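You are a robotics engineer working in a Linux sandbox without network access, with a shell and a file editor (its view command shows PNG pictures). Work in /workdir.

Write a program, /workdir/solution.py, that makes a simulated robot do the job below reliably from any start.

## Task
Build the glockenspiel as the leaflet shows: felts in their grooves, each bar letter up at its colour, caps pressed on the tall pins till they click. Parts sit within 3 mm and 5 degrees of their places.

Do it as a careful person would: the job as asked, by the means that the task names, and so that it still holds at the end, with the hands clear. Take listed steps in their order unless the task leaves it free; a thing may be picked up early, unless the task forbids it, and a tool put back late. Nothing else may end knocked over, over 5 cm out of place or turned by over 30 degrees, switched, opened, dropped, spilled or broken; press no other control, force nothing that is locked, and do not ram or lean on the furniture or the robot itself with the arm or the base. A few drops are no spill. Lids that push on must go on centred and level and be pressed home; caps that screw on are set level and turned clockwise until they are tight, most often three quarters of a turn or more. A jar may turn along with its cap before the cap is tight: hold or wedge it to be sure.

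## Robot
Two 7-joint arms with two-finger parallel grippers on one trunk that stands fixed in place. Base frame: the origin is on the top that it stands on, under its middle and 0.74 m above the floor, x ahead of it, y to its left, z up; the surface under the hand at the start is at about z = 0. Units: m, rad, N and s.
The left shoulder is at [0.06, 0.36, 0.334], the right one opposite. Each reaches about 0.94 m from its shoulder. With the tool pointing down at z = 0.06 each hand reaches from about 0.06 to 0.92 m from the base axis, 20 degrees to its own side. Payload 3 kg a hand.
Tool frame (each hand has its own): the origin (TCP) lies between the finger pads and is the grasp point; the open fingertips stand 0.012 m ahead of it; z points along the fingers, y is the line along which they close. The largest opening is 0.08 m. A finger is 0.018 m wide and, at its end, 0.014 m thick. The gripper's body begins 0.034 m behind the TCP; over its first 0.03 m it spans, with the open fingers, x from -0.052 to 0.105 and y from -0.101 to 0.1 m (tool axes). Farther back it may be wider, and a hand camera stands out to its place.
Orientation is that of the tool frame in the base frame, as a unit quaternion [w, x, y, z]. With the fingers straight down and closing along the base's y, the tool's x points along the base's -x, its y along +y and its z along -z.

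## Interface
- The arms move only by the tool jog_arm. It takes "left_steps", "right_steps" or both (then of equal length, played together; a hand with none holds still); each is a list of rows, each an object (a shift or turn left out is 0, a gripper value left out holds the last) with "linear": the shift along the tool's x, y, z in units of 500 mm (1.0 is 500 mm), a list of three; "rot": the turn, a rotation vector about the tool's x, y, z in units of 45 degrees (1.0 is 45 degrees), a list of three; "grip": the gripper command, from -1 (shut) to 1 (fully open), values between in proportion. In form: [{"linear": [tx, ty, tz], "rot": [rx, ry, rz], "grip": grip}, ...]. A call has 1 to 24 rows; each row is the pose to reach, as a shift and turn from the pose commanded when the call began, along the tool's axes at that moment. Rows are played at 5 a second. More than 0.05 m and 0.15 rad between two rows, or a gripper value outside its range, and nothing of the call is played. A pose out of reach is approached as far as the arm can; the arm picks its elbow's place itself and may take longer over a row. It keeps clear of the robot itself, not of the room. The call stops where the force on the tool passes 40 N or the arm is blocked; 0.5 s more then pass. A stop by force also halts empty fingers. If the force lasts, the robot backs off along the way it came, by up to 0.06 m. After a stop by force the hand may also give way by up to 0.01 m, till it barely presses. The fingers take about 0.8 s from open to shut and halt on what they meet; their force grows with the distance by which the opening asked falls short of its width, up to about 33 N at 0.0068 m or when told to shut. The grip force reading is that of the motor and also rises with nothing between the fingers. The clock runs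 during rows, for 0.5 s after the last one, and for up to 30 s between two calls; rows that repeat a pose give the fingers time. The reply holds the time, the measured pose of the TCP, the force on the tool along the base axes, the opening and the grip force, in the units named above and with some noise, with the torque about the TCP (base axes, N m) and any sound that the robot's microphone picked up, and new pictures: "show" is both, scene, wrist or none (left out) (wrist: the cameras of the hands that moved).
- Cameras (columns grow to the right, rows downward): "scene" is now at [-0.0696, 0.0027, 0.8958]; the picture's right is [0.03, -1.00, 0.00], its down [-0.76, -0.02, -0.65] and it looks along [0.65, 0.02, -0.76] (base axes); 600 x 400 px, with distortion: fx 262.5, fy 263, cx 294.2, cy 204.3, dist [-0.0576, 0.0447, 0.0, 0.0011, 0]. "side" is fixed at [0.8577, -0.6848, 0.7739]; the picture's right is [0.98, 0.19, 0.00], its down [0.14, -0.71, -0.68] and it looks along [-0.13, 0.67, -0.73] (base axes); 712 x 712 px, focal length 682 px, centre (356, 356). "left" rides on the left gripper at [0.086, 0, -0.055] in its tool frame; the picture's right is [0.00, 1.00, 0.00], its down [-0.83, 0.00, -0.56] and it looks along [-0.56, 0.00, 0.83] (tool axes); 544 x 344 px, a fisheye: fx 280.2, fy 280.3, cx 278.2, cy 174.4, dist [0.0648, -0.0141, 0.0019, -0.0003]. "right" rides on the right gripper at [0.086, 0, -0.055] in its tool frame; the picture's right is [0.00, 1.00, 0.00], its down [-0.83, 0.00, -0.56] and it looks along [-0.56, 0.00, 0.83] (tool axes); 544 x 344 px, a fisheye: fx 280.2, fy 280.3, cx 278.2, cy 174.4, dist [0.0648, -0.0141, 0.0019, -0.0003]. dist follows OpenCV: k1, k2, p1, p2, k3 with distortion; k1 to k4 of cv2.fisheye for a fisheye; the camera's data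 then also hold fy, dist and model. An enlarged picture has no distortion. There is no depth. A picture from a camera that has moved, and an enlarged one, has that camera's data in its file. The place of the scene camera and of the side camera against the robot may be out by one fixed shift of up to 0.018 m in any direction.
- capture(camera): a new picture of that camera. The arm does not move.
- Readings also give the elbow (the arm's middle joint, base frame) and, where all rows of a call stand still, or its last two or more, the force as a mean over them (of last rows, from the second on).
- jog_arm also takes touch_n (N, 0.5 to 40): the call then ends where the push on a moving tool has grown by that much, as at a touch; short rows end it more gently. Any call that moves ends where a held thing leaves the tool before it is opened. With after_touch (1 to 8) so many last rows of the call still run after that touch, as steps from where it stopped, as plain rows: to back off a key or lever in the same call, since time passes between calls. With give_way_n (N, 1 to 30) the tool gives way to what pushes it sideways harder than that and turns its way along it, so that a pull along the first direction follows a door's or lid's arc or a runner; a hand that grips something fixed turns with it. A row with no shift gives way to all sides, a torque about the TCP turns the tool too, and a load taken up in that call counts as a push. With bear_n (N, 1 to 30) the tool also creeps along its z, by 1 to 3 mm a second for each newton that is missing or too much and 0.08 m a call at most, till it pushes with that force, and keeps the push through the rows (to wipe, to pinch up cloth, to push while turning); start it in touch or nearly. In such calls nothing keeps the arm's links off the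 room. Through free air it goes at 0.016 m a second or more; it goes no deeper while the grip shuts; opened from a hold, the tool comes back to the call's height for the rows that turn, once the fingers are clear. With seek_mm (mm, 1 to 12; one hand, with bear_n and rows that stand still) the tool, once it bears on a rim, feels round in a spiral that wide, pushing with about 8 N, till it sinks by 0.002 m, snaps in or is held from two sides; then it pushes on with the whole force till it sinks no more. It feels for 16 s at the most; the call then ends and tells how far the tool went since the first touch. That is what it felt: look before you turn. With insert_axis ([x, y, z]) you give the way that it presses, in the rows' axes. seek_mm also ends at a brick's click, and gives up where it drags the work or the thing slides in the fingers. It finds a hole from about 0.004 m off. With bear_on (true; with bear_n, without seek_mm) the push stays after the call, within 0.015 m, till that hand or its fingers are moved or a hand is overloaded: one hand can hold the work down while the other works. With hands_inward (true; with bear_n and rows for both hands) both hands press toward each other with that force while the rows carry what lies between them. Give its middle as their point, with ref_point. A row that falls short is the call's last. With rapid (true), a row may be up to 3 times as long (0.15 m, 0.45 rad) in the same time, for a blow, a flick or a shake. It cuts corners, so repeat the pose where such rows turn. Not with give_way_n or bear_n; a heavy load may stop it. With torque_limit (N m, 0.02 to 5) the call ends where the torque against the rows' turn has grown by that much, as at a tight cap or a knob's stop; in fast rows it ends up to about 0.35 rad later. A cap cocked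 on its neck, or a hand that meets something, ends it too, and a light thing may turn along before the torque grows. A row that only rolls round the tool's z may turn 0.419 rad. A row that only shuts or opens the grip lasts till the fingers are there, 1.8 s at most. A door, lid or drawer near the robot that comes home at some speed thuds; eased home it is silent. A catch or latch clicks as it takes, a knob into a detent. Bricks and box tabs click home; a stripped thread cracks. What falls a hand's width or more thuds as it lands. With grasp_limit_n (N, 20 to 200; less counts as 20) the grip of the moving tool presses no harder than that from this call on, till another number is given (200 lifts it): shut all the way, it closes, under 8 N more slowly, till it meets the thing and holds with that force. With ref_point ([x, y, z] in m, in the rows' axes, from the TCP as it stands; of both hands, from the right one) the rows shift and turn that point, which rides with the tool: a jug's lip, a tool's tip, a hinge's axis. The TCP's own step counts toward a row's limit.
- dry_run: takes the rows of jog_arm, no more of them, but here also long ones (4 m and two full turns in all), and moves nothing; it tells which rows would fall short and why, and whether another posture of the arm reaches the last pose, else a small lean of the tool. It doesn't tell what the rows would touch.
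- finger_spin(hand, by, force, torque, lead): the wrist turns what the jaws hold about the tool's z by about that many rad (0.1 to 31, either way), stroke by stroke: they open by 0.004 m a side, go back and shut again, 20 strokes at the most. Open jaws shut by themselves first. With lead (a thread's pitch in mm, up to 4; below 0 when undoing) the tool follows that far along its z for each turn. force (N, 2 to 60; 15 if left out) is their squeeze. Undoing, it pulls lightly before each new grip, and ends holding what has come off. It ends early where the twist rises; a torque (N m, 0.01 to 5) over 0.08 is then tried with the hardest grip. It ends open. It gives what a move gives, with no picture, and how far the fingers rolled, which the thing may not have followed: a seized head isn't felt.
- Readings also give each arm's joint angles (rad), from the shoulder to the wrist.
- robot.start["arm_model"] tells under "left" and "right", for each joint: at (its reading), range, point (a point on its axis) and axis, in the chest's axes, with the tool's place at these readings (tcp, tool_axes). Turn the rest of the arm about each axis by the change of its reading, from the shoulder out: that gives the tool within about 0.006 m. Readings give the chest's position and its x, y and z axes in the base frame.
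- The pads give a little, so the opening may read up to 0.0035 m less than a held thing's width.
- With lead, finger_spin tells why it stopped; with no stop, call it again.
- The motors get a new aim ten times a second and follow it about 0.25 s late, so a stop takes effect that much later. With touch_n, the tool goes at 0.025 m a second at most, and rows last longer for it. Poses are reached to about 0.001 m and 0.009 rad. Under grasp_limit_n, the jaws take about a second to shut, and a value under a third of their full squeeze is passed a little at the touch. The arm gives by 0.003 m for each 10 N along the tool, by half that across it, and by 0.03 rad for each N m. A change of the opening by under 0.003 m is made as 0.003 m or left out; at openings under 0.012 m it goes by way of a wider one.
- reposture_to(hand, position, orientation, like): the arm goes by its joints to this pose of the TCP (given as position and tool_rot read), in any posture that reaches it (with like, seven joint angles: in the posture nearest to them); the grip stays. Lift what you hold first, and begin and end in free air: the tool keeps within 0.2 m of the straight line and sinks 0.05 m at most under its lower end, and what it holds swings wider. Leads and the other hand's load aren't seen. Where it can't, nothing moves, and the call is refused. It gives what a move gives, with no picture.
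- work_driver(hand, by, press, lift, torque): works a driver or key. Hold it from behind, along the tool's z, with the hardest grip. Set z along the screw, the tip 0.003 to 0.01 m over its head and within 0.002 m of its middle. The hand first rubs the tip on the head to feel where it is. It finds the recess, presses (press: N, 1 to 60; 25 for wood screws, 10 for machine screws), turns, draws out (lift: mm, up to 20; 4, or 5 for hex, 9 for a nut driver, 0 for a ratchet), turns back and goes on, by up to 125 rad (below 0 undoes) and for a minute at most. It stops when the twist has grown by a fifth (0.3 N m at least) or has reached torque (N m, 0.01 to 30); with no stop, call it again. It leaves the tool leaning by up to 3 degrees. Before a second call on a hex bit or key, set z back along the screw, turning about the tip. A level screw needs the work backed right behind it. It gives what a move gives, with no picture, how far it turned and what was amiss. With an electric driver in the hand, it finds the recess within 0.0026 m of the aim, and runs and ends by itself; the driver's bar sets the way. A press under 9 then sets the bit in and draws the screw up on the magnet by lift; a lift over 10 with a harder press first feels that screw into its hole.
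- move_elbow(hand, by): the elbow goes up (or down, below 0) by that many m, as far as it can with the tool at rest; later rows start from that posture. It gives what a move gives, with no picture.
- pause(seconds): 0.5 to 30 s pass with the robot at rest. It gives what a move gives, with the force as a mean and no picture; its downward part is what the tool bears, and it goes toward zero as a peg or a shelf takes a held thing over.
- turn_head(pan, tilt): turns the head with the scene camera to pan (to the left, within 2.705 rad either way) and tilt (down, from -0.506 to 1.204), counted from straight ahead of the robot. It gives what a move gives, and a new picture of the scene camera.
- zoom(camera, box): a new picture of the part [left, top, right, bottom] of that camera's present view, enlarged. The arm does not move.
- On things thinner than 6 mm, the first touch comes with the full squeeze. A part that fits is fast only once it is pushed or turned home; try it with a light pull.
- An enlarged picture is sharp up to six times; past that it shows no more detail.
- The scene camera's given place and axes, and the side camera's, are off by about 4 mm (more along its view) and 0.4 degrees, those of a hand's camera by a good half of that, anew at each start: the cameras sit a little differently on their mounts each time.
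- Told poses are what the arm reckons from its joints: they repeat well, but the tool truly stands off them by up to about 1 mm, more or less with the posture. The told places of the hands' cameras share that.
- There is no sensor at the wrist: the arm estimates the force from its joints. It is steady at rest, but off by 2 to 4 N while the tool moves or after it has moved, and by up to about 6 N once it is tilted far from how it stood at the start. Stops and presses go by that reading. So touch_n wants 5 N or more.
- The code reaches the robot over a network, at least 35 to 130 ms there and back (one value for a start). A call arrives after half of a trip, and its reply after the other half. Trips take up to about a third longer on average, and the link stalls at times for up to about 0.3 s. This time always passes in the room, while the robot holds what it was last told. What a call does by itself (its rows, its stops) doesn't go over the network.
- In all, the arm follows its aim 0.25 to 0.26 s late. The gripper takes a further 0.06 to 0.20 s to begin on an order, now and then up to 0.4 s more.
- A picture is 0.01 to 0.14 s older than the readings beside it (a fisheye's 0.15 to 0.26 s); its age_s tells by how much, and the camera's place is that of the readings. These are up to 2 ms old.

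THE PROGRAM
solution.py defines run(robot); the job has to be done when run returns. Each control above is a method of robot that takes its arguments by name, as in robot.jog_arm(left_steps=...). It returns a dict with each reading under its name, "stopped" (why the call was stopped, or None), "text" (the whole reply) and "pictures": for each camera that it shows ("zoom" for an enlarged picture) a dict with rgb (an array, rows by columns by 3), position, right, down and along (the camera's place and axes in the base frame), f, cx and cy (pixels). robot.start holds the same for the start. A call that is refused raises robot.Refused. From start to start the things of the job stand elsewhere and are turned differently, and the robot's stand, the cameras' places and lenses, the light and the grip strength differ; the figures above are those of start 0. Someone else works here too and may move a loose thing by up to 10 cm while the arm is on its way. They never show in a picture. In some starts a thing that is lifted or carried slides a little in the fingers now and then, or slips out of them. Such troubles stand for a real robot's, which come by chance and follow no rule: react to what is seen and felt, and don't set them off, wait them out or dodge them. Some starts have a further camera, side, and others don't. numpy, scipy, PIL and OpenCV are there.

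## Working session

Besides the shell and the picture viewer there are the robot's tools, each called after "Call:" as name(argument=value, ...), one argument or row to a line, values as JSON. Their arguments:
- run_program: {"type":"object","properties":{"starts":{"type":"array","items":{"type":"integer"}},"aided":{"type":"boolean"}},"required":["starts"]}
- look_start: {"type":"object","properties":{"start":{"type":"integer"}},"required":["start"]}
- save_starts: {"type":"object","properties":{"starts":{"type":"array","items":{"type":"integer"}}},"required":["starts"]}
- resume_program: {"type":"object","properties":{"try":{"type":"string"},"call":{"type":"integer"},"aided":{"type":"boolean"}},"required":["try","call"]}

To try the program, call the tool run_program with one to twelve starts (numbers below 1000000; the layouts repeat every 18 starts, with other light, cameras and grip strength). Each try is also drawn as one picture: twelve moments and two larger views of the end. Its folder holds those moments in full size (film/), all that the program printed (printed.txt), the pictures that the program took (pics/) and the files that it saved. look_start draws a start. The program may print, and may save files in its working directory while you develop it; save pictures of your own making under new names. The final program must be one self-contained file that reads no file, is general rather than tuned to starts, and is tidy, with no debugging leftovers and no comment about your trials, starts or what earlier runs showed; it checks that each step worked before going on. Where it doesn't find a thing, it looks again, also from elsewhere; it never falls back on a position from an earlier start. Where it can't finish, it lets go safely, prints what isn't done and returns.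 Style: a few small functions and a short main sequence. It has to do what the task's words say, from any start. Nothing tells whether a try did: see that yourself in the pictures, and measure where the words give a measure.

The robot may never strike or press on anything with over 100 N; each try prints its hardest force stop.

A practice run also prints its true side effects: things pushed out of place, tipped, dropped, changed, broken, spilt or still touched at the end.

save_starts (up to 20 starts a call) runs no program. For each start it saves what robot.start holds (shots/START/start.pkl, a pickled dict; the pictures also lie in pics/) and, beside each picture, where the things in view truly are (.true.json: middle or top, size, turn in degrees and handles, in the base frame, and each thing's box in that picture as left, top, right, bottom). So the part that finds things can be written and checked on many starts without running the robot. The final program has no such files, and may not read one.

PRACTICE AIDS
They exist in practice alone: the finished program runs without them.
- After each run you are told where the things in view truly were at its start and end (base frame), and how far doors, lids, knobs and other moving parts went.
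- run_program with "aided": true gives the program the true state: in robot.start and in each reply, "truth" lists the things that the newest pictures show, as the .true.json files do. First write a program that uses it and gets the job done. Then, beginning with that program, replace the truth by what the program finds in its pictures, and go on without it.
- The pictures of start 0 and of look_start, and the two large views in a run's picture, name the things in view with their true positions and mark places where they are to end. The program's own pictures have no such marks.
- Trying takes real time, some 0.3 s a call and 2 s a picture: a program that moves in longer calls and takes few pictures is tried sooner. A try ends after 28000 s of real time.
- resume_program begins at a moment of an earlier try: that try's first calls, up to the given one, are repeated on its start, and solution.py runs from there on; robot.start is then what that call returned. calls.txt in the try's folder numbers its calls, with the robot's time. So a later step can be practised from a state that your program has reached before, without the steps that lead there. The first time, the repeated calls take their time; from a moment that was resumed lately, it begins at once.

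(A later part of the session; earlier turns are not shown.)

```bash
cd /workdir && ls && cat p1_base.py
```

```text
a1.py
a2.py
a3.py
a4.py
a5.py
build.py
dbg.py
e2.py
e3.py
e4.py
e5.py
e6.py
ed.py
explib.py
mkres.py
mont.py
off.py
old_p1_v2.py
old_p2_v2.py
old_p3_job_v1.py
old_p3_v2.py
p1_base.py
p2_find.py
p3_job.py
pics
runs
shots
show.py
solution.py
start0
t1.py
t10.py
t11.py
t12.py
t13.py
t14.py
t15.py
t16.py
t17.py
t2.py
t3.py
t4.py
t5.py
t6.py
t7.py
t8.py
t9.py
tmp
tr.py
vis.py
"""Builds the glockenspiel: two felts, eight bars from low C upward, then eight caps.

Poses are 4x4 matrices in the base frame. A hand's pose is its tool frame turned so that x is
ahead and z is up when the fingers point down; its camera then sits behind it, on the -x side.
A positive pitch raises the camera. Lengths are in metres, angles in degrees.
"""
import re
from contextlib import suppress
from copy import copy
from itertools import product

import cv2
import numpy as np
from numpy.linalg import inv, norm
from scipy.spatial.transform import Rotation
import pickle, time  #D

# The kit. The frame's origin is the middle of its top; x points from the tall pins to the short
# ones and y from low C to high C. Felts and bars lie along their x, a cap's closed end is its +z.
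TABLE_TOP, TRAY_TOP, BAR_TOP = -0.038, -0.026, 0.020
TRAY, TABLE = (-0.112, 0.205, -0.400, 0.400), (-0.22, 0.245, -0.48, 0.48)
RAIL_HEIGHT, RACK_Y, RAIL_Y, BRACKET_HEIGHT = 0.009, 0.29, 0.045, 0.012
FRAME, FREE_PLACE = (-0.0695, 0.0695, -0.164, 0.164), (0.125, 0, TRAY_TOP)
NOTES = ("low C", "D", "E", "F", "G", "A", "B", "high C")
COLOURS = ((170, 35, 40), (215, 100, 40), (220, 175, 50), (60, 130, 65),
           (60, 140, 135), (55, 75, 150), (115, 65, 145), (230, 115, 150))
WOOD, BLUE, STEEL, RED = (175, 115, 60), (85, 100, 130), (150, 135, 135), (130, 30, 35)
NOTE_Y = (np.arange(8) - 3.5) * 0.036
PIN_X = 0.048 - 0.002 * np.arange(8)
TALL_PIN, SHORT_PIN, PIN_RADIUS, DOT_RADIUS = 0.0325, 0.0254, 0.0019, 0.00765
GROOVE_X, GROOVE_SLANT, GROOVE_WALL = 0.0285, np.degrees(np.arctan(1 / 18)), 0.005
FELT = np.array([0.290, 0.010, 0.014])
BARS = [np.array([0.175 * 2 ** (-step / 24), 0.024, 0.006]) for step in (0, 2, 4, 5, 7, 9, 11, 12)]
STICKER_RADIUS, HOLE_RADIUS = 0.0095, 0.0029
CAP_RADIUS, CAP_HEIGHT, CAP_SEAT = 0.007, 0.017, 0.0325

# The hand, in its own frame.
FLIP = np.diag([-1.0, 1, -1, 1])
FINGERTIP, FINGER_WIDTH, FINGER_THICKNESS, PALM = 0.012, 0.018, 0.014, 0.034
WRIST, WRIST_TURN, REACH, TRAVEL_HEIGHT = 0.21, 155, 0.79, 0.062
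CAMERA = np.array([[0, 0.8272, 0.5619, -0.086], [1, 0, 0, 0], [0, 0.5619, -0.8272, 0.055], [0, 0, 0, 1]])
NEAR_BOX, CAP_BOX = (122, 0, 422, 300), (198, 90, 358, 250)


class Stuck(Exception):
    """A step could not be done."""


class Missed(Exception):
    """An attempt went wrong and can be made again."""


# ---------------------------------------------------------------- geometry

def pose_at(xyz=(0, 0, 0), yaw=0, pitch=0, roll=0):
    pose = np.eye(4)
    pose[:3, :3] = Rotation.from_euler("ZYX", [yaw, pitch, roll], degrees=True).as_matrix()
    pose[:3, 3] = xyz
    return pose


def angles(pose):
    return Rotation.from_matrix(pose[:3, :3]).as_euler("ZYX", degrees=True)


def heading(vector):
    return np.degrees(np.arctan2(vector[1], vector[0]))


def wrap(angle, period=360):
    return (angle + period / 2) % period - period / 2


def raised(pose, height):
    return pose_at((0, 0, height)) @ pose


def nudged(pose, change):
    """The pose after a shift and a rotation vector (rad) along its own axes."""
    step = np.eye(4)
    step[:3, :3] = cv2.Rodrigues(np.array(change[3:], float))[0]
    step[:3, 3] = change[:3]
    return pose @ step


def difference(a, b):
    """Shift and rotation vector (rad) that lead from a to b, along the axes of a."""
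    step = inv(a) @ b
    return np.r_[step[:3, 3], Rotation.from_matrix(step[:3, :3]).as_rotvec()]


def place(pose, points):
    return np.asarray(points) @ pose[:3, :3].T + pose[:3, 3]


# ---------------------------------------------------------------- pictures

class View:
    """A picture of a hand's camera, with the camera's and the hand's pose."""

    def __init__(self, picture, mount, opening):
        told = np.eye(4)
        u, _, vt = np.linalg.svd(np.array([picture[k] for k in ("right", "down", "along")]).T)
        told[:3, :3], told[:3, 3] = u @ vt, picture["position"]
        self.hand, self.camera, self.opening = told @ inv(CAMERA), told @ mount, opening
        self.focal = np.array([picture["f"], picture.get("fy", picture["f"])])
        self.centre = np.array([picture["cx"], picture["cy"]]) - 0.5
        self.fisheye = picture["dist"] if picture.get("model") == "fisheye" else None
        self.log = np.log(cv2.GaussianBlur(np.float32(picture["rgb"]), (0, 0), 0.7) + 6)

    def project(self, points, camera=None):
        p = place(inv(self.camera if camera is None else camera), points)
        if self.fisheye is None:
            return self.centre + self.focal * p[..., :2] / np.maximum(p[..., 2:], 1e-3)
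        radius = norm(p[..., :2], axis=-1, keepdims=True) + 1e-12
        angle = np.arctan2(radius, p[..., 2:])
        bent = angle * np.polyval([*self.fisheye[::-1], 1], angle ** 2)
        return self.centre + self.focal * p[..., :2] * bent / radius

    def brightness(self):
        """The same view in the grey of its brightest channel, in which black stands out from any colour."""
        grey = copy(self)
        grey.log = np.dstack([cv2.GaussianBlur(self.log.max(axis=-1), (0, 0), 0.7)] * 3)
        return grey

    def sample(self, pixels):
        return cv2.remap(self.log, np.float32(pixels), None, cv2.INTER_LINEAR, borderMode=cv2.BORDER_REPLICATE)

    def sees(self, points, margin=2):
        """Which points are in the picture and not behind the fingers or the gripper's body."""
        pixels = self.project(points)
        seen = np.all((pixels > margin) & (pixels < np.array(self.log.shape[1::-1]) - margin - 1), axis=-1)
        eye, p = CAMERA[:3, 3], place(inv(self.hand), points)
        for x in (-FINGER_WIDTH / 2, 0, FINGER_WIDTH / 2):
            share = (x - eye[0]) / np.maximum(p[..., :1] - eye[0], 1e-6)
            _, y, z = np.moveaxis(eye + share * (p - eye), -1, 0)
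            out = np.abs(y) - self.opening / 2
            finger = (z > -FINGERTIP - 0.001) & (out > -0.002) & (out < 0.018 + 0.5 * np.maximum(z, 0))
            seen &= ~((share[..., 0] < 1) & (finger | (z > 0.022)))
        return seen

    def from_above(self, middle, size, pixel):
        """The plane of a pose as a map of log colours (rows along x), and where that map is valid."""
        x, y = (np.arange(-(s / 2 // pixel), s / 2 // pixel + 1) * pixel for s in size)
        points = place(middle, np.stack(np.broadcast_arrays(x[:, None], y, 0), -1))
        return self.sample(self.project(points)), self.sees(points), points


# ---------------------------------------------------------------- outlines and their fit
# An outline is a table with a row for each point on an edge: the point, the edge's direction
# (anticlockwise round the thing, as seen) and the log colour of the inside less that of the
# outside, or zeros where that is unknown.

def edge_rows(points, directions, contrast):
    contrast = np.array(contrast, float) / (norm(contrast) or 1)
    return np.hstack(np.broadcast_arrays(points, directions, contrast[None]))


def line(a, b, count, contrast=(0, 0, 0)):
    a, b = np.array(a, float), np.array(b, float)
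    return edge_rows(a + (np.arange(count)[:, None] + 0.5) / count * (b - a), (b - a) / norm(b - a), contrast)


def circle(middle, radius, count, contrast=(0, 0, 0)):
    turn = np.arange(count) * 2 * np.pi / count
    out = np.stack([np.cos(turn), np.sin(turn), 0 * turn], 1)
    return edge_rows(middle + radius * out, np.cross([0, 0, 1], out), contrast)


def hue_step(inside, outside):
    step = np.log(np.array(inside, float) / outside)
    return step - step.mean()


def silhouette(corners, eye, spacing, contrast):
    """The outline of the convex body with these corners as it is seen from the eye."""
    ahead = -eye / norm(eye)
    right = np.cross(ahead, [0.01, 1, 0.02] if abs(ahead[1]) < 0.9 else [1, 0, 0])
    rays = corners - eye
    flat = rays @ np.array([right, np.cross(right, ahead)]).T / np.maximum(rays @ ahead, 1e-3)[:, None]
    hull = corners[cv2.convexHull(np.float32(flat), returnPoints=False)[:, 0]]
    return np.vstack([line(a, b, max(1, round(norm(b - a) / spacing)), contrast)
                      for a, b in zip(hull, np.roll(hull, -1, 0))])


def top_outline(size, eye, spacing, contrast):
    """The edges of a box's top behind which the eye sees the background."""
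    corners = np.array([(1, -1, 1), (1, 1, 1), (-1, 1, 1), (-1, -1, 1)]) * size / 2
    rows = [line(a, b, max(6, round(norm(b - a) / spacing)), contrast)
            for a, b in zip(corners, np.roll(corners, -1, 0)) if np.cross(b - a, eye - a)[2] > 0]
    return np.vstack(rows)


def frame_outline(eye, notes=range(8)):
    rows = [circle((0, NOTE_Y[i], 0), DOT_RADIUS, 24, hue_step(COLOURS[i], WOOD)) for i in notes]
    for i in notes:
        for x, height in ((-PIN_X[i], TALL_PIN), (PIN_X[i], SHORT_PIN)):
            rows.append(circle((x, NOTE_Y[i], height), 0.001, 6))
    _, x, _, y = FRAME
    corners = np.array([(x, -y, 0), (x, y, 0), (-x, y, 0), (-x, -y, 0)])
    for a, b in zip(corners, np.roll(corners, -1, 0)):
        if np.cross(b - a, eye - a)[2] > 0:
            rows.append(line(0.8 * a + 0.2 * b, 0.2 * a + 0.8 * b, 16, hue_step(WOOD, BLUE)))
    return np.vstack(rows)


def felt_outline(eye, width=FELT[1]):
    return top_outline(np.array([FELT[0], width, FELT[2]]) - (0.001, 0.0003, 0.0006), eye, 0.004, (1, -1, 0))


def strip_outline(size, eye, contrast):
    """The outline of a strip that may lie on any side, less a face that is seen too slantwise to show its colour."""
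    corners = np.array(list(product((-1, 1), repeat=3)))
    facing = corners[:, 1:] * (eye[1:] - np.sign(eye[1:]) * size[1:] / 2) / norm(eye[1:])
    return silhouette(corners[facing.max(axis=1) > 0.3] * size / 2, eye, 0.005, contrast)


def fallen_felt_outline(eye):
    return strip_outline(FELT - 0.0005, eye, (1, -1, 0))


def bar_outline(note, fallen=False):
    """The holes and the edges of the face that is turned to the eye, and the sticker if it is on that face."""
    size = BARS[note]
    sticker = circle((0, 0, size[2] / 2), STICKER_RADIUS, 24, hue_step(COLOURS[note], STEEL))
    holes = np.vstack([circle((side * PIN_X[note], 0, size[2] / 2), HOLE_RADIUS, 16) for side in (-1, 1)])

    def outline(eye):
        turn = np.array([1, 1, 1] if eye[2] > 0 else [1, -1, -1])
        eye = eye * turn
        rows = [strip_outline(size, eye, (0, 0, 0)) if fallen else top_outline(size, eye, 0.005, (0, 0, 0))]
        if eye[2] > 0.25 * norm(eye):
            rows += [holes, sticker] if turn[2] > 0 else [holes]
        return np.vstack(rows) * np.r_[turn, turn, 1, 1, 1]

    return outline


def cap_outline(eye):
    rings = ((0.0068, -0.0083), (0.0068, 0.0057), (0.0046, 0.0083))
    corners = np.vstack([circle((0, 0, z), radius, 32)[:, :3] for radius, z in rings])
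    return silhouette(corners, eye, 0.0012, (-1, -1, -1))


def find_edges(view, outline, pose, reach):
    """Looks across each visible point of the outline, up to reach (m) away, for the best edge."""
    rows = outline(place(inv(pose), view.camera[:3, 3]))
    rows = rows[view.sees(place(pose, rows[:, :3]))]
    if len(rows) == 0:
        return np.zeros((0, 3)), np.zeros((0, 2)), np.zeros((0, 2)), np.zeros(0), np.zeros(0)
    points = place(pose, rows[:, :3])
    pixels = view.project(points)
    along = view.project(place(pose, rows[:, :3] + 1e-4 * rows[:, 3:6])) - pixels
    along /= norm(along, axis=1, keepdims=True) + 1e-12
    outward = along[:, ::-1] * (-1, 1)
    scale = view.focal[0] / norm(points - view.camera[:3, 3], axis=1)
    span = max(2.0, reach * np.median(scale))
    offsets = np.arange(-np.ceil(span) - 1, np.ceil(span) + 1.1, 0.5)
    probes = pixels[:, None] + offsets[:, None] * outward[:, None]
    profile = sum(view.sample(probes + k * along[:, None]) for k in (-1.5, 0, 1.5)) / 3
    steps = profile[:, :-2] - profile[:, 2:]
    known = rows[:, 6:].any(axis=1, keepdims=True)
    strength = np.where(known, np.einsum("nkc,nc->nk", steps, rows[:, 6:]), norm(steps, axis=2))
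    best = (strength * (1 - 0.5 * (offsets[1:-1] / offsets[-1]) ** 2))[:, 1:-1].argmax(axis=1) + 1
    before, peak, after = (strength[np.arange(len(rows)), best + k] for k in (-1, 0, 1))
    shift = offsets[best + 1] + 0.5 * np.clip(0.5 * (before - after) / np.minimum(before - 2 * peak + after, -1e-6), -1, 1)
    return rows[:, :3], pixels + shift[:, None] * outward, outward, np.clip(peak / 0.08, 0, 1), scale


def fit(views, outline, pose, spread, reaches, mount_spread=(0,) * 6):
    """Fits a pose, and if asked the camera's mount, to the edges in the views.

    spread is how far each of the pose's six values may be off (m, degrees). Returns the pose,
    the share of the outline that lies on edges, and the change of the mount.
    """
    spread = np.r_[spread, mount_spread] * np.tile([1, 1, 1, np.pi / 180, np.pi / 180, np.pi / 180], 2)
    free, change = np.flatnonzero(spread), np.zeros(12)
    cameras = [view.camera for view in views]

    def misses(change):
        return np.concatenate([
            np.sum((view.project(place(nudged(pose, change[:6]), points), nudged(camera, change[6:])) - pixels) * outward, 1) / scale
            for view, camera, (points, pixels, outward, _, scale) in zip(views, cameras, edges)])

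    for reach in reaches:
        edges = [find_edges(view, outline, nudged(pose, change[:6]), reach) for view in views]
        trust = np.concatenate([found[3] for found in edges])
        if len(trust) < 10:
            return pose, 0.0, np.zeros(6)
        noise = max(reach / 4, 0.00015)
        for _ in range(3):
            miss = misses(change)
            slope = np.stack([misses(change + 1e-6 * np.eye(12)[k]) - miss for k in free], 1) / 1e-6 * spread[free]
            weight = trust / (noise ** 2 + miss ** 2) / 4
            change[free] -= spread[free] * np.linalg.solve(
                slope.T @ (slope * weight[:, None]) + np.eye(len(free)),
                slope.T @ (weight * miss) + change[free] / spread[free])
        for view, camera in zip(views, cameras):
            view.camera = nudged(camera, change[6:])
    scale = np.concatenate([found[4] for found in edges])
    tolerance = np.maximum(0.0002, 0.7 / scale)
    return nudged(pose, change[:6]), np.mean(trust * np.exp(-0.5 * (misses(change) / tolerance) ** 2)), change[6:]


# ---------------------------------------------------------------- the arms

class Arm:
    """One arm with its camera. Its poses are in the coordinates that this camera sees."""

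    def __init__(self, robot, name):
        self.robot, self.name, self.side = robot, name, 1 if name == "left" else -1
        self.shoulder = np.array([0.06, 0.36 * self.side, 0.334])
        self.reading, self.bias, self.mount = robot.start, np.zeros(3), np.eye(4)
        self.frame, self.other, self.parked = None, None, False
        self.load, self.way_back, self.free_place, self.clicks = 0, None, pose_at(FREE_PLACE, 90), 0
        self.fitted, self.false_spots, self.failed_grasps = [], [], []

    @property
    def pose(self):
        w, *xyz = self.reading[self.name + "_tool_rot"]
        tool = pose_at(self.reading[self.name + "_position"] + self.bias)
        tool[:3, :3] = Rotation.from_quat([*xyz, w]).as_matrix()
        return tool @ FLIP

    @property
    def opening(self):
        return self.reading[self.name + "_width"]

    def doubts(self, pose):
        """How often this arm has looked at about this place in vain."""
        return sum(norm((pose - false)[:3, 3]) < 0.012 for false in self.false_spots)

    def failures(self, hand):
        """How often this arm has tried about this grasp in vain."""
        return sum(norm((hand - failed)[:2, 3]) < 0.012 and abs(hand[:3, 1] @ failed[:3, 1]) > 0.9 for failed in self.failed_grasps)

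    def play(self, path, opening=None, **options):
        """Runs through the poses of a path. False if the motion was stopped on the way."""
        start = self.pose
        for first in range(0, len(path), 20):
            rows = []
            for pose in path[first:first + 20]:
                step = difference(start @ FLIP, pose @ FLIP)
                rows.append({"linear": list(step[:3] / 0.5), "rot": list(step[3:] / (np.pi / 4))})
                if opening is not None:
                    rows[-1]["grip"] = float(np.clip(opening / 0.04 - 1, -1, 1))
            self.reading = self.robot.jog_arm(**{self.name + "_steps": rows}, **options)
            trace(self, path, opening, options)  #D
            self.clicks += bool(re.search(r"heard.*(snap|click)", self.reading["text"]))
            if self.load and abs(self.opening - self.load) > 0.0012:
                self.load = self.opening if self.opening > 0.002 else 0
                raise Missed("it has shifted in the fingers" if self.load else "it has slipped out of the fingers")
            if self.reading["stopped"]:
                return False
            start = pose
        return True

    def middle_yaw(self, pose):
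        """The yaw in the middle of the wrist's range at this place."""
        return heading(pose[:3, 3] - self.shoulder) - 45 * self.side

    def coordinates(self, pose):
        """Position, yaw within the wrist's range, and the tilt about the base's x and y that follows it."""
        axis = np.cross((0, 0, 1), pose[:3, 2])
        tilt = axis * np.arctan2(norm(axis), pose[2, 2]) / (norm(axis) or 1)
        yaw, middle = heading(Rotation.from_rotvec(-tilt).apply(pose[:3, 0])), self.middle_yaw(pose)
        return np.r_[pose[:3, 3], middle + wrap(yaw - middle), np.degrees(tilt[:2])]

    def can_turn_to(self, pose):
        return abs(wrap(angles(pose)[0] - self.middle_yaw(pose))) < WRIST_TURN

    def leaned(self, pose):
        """The pose, leaning toward the shoulder as far as it takes to reach it."""
        toward = heading(self.shoulder - pose[:3, 3])
        for lean in range(0, 31, 2):
            turn = pose_at(pose[:3, 3], toward)
            result = turn @ pose_at(pitch=lean) @ inv(turn) @ pose
            if norm(place(result, (0, 0, WRIST)) - self.shoulder) < REACH:
                break
        return result

    def go(self, *goals, opening=None, step=0.04, rest=0, **options):
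        """Moves in straight lines through the goals and stays at the last for some rows."""
        path = [self.pose]
        for goal in goals:
            a, b = self.coordinates(path[-1]), self.coordinates(goal)
            count = int(max(norm(b[:3] - a[:3]) / step, np.abs(b[3:] - a[3:]).sum() / 8)) + 1
            path += [nudged(pose_at(c[:3]), (0, 0, 0, *np.radians(c[4:]), 0)) @ pose_at(yaw=c[3])
                     for c in np.linspace(a, b, count + 1)[1:]]
        return self.play(path[1:] + path[-1:] * rest, opening, **options)

    def travel(self, goal, opening=None, rest=3, height=TRAVEL_HEIGHT):
        """Goes up, across at a height over the frame and down to the goal, with the other arm out of the way."""
        self.other.park()
        self.parked = False
        height += -TABLE_TOP if self.frame is None else self.frame[2, 3]
        up, over = (raised(pose, max(0, height - pose[2, 3])) for pose in (self.pose, goal))
        risen = self.pose[2, 3] > height - 0.005 or self.go(up, step=0.025)
        if not (risen and self.go(over, over, goal, opening=opening, rest=rest)):
            raise Missed(f"the {self.name} arm was stopped on its way")

    def park(self):
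        if not self.parked:
            self.go(raised(self.pose, max(0, 0.16 - self.pose[2, 3])), pose_at((0.5, 0.52 * self.side, 0.3)))
            self.parked = True

    def grip(self, opening):
        self.load = 0
        self.play([self.pose] * 2, opening)

    def look(self, box=None):
        """Takes a picture, enlarged if a box is given. The arm has to be at rest."""
        if box is None:
            picture = self.robot.capture(camera=self.name)["pictures"][self.name]
        else:
            picture = self.robot.zoom(camera=self.name, box=[float(v) for v in box])["pictures"]["zoom"]
        view = View(picture, self.mount, self.opening)
        self.bias = view.hand[:3, 3] - self.reading[self.name + "_position"]
        keep(self, view, picture)  #D
        return view
```

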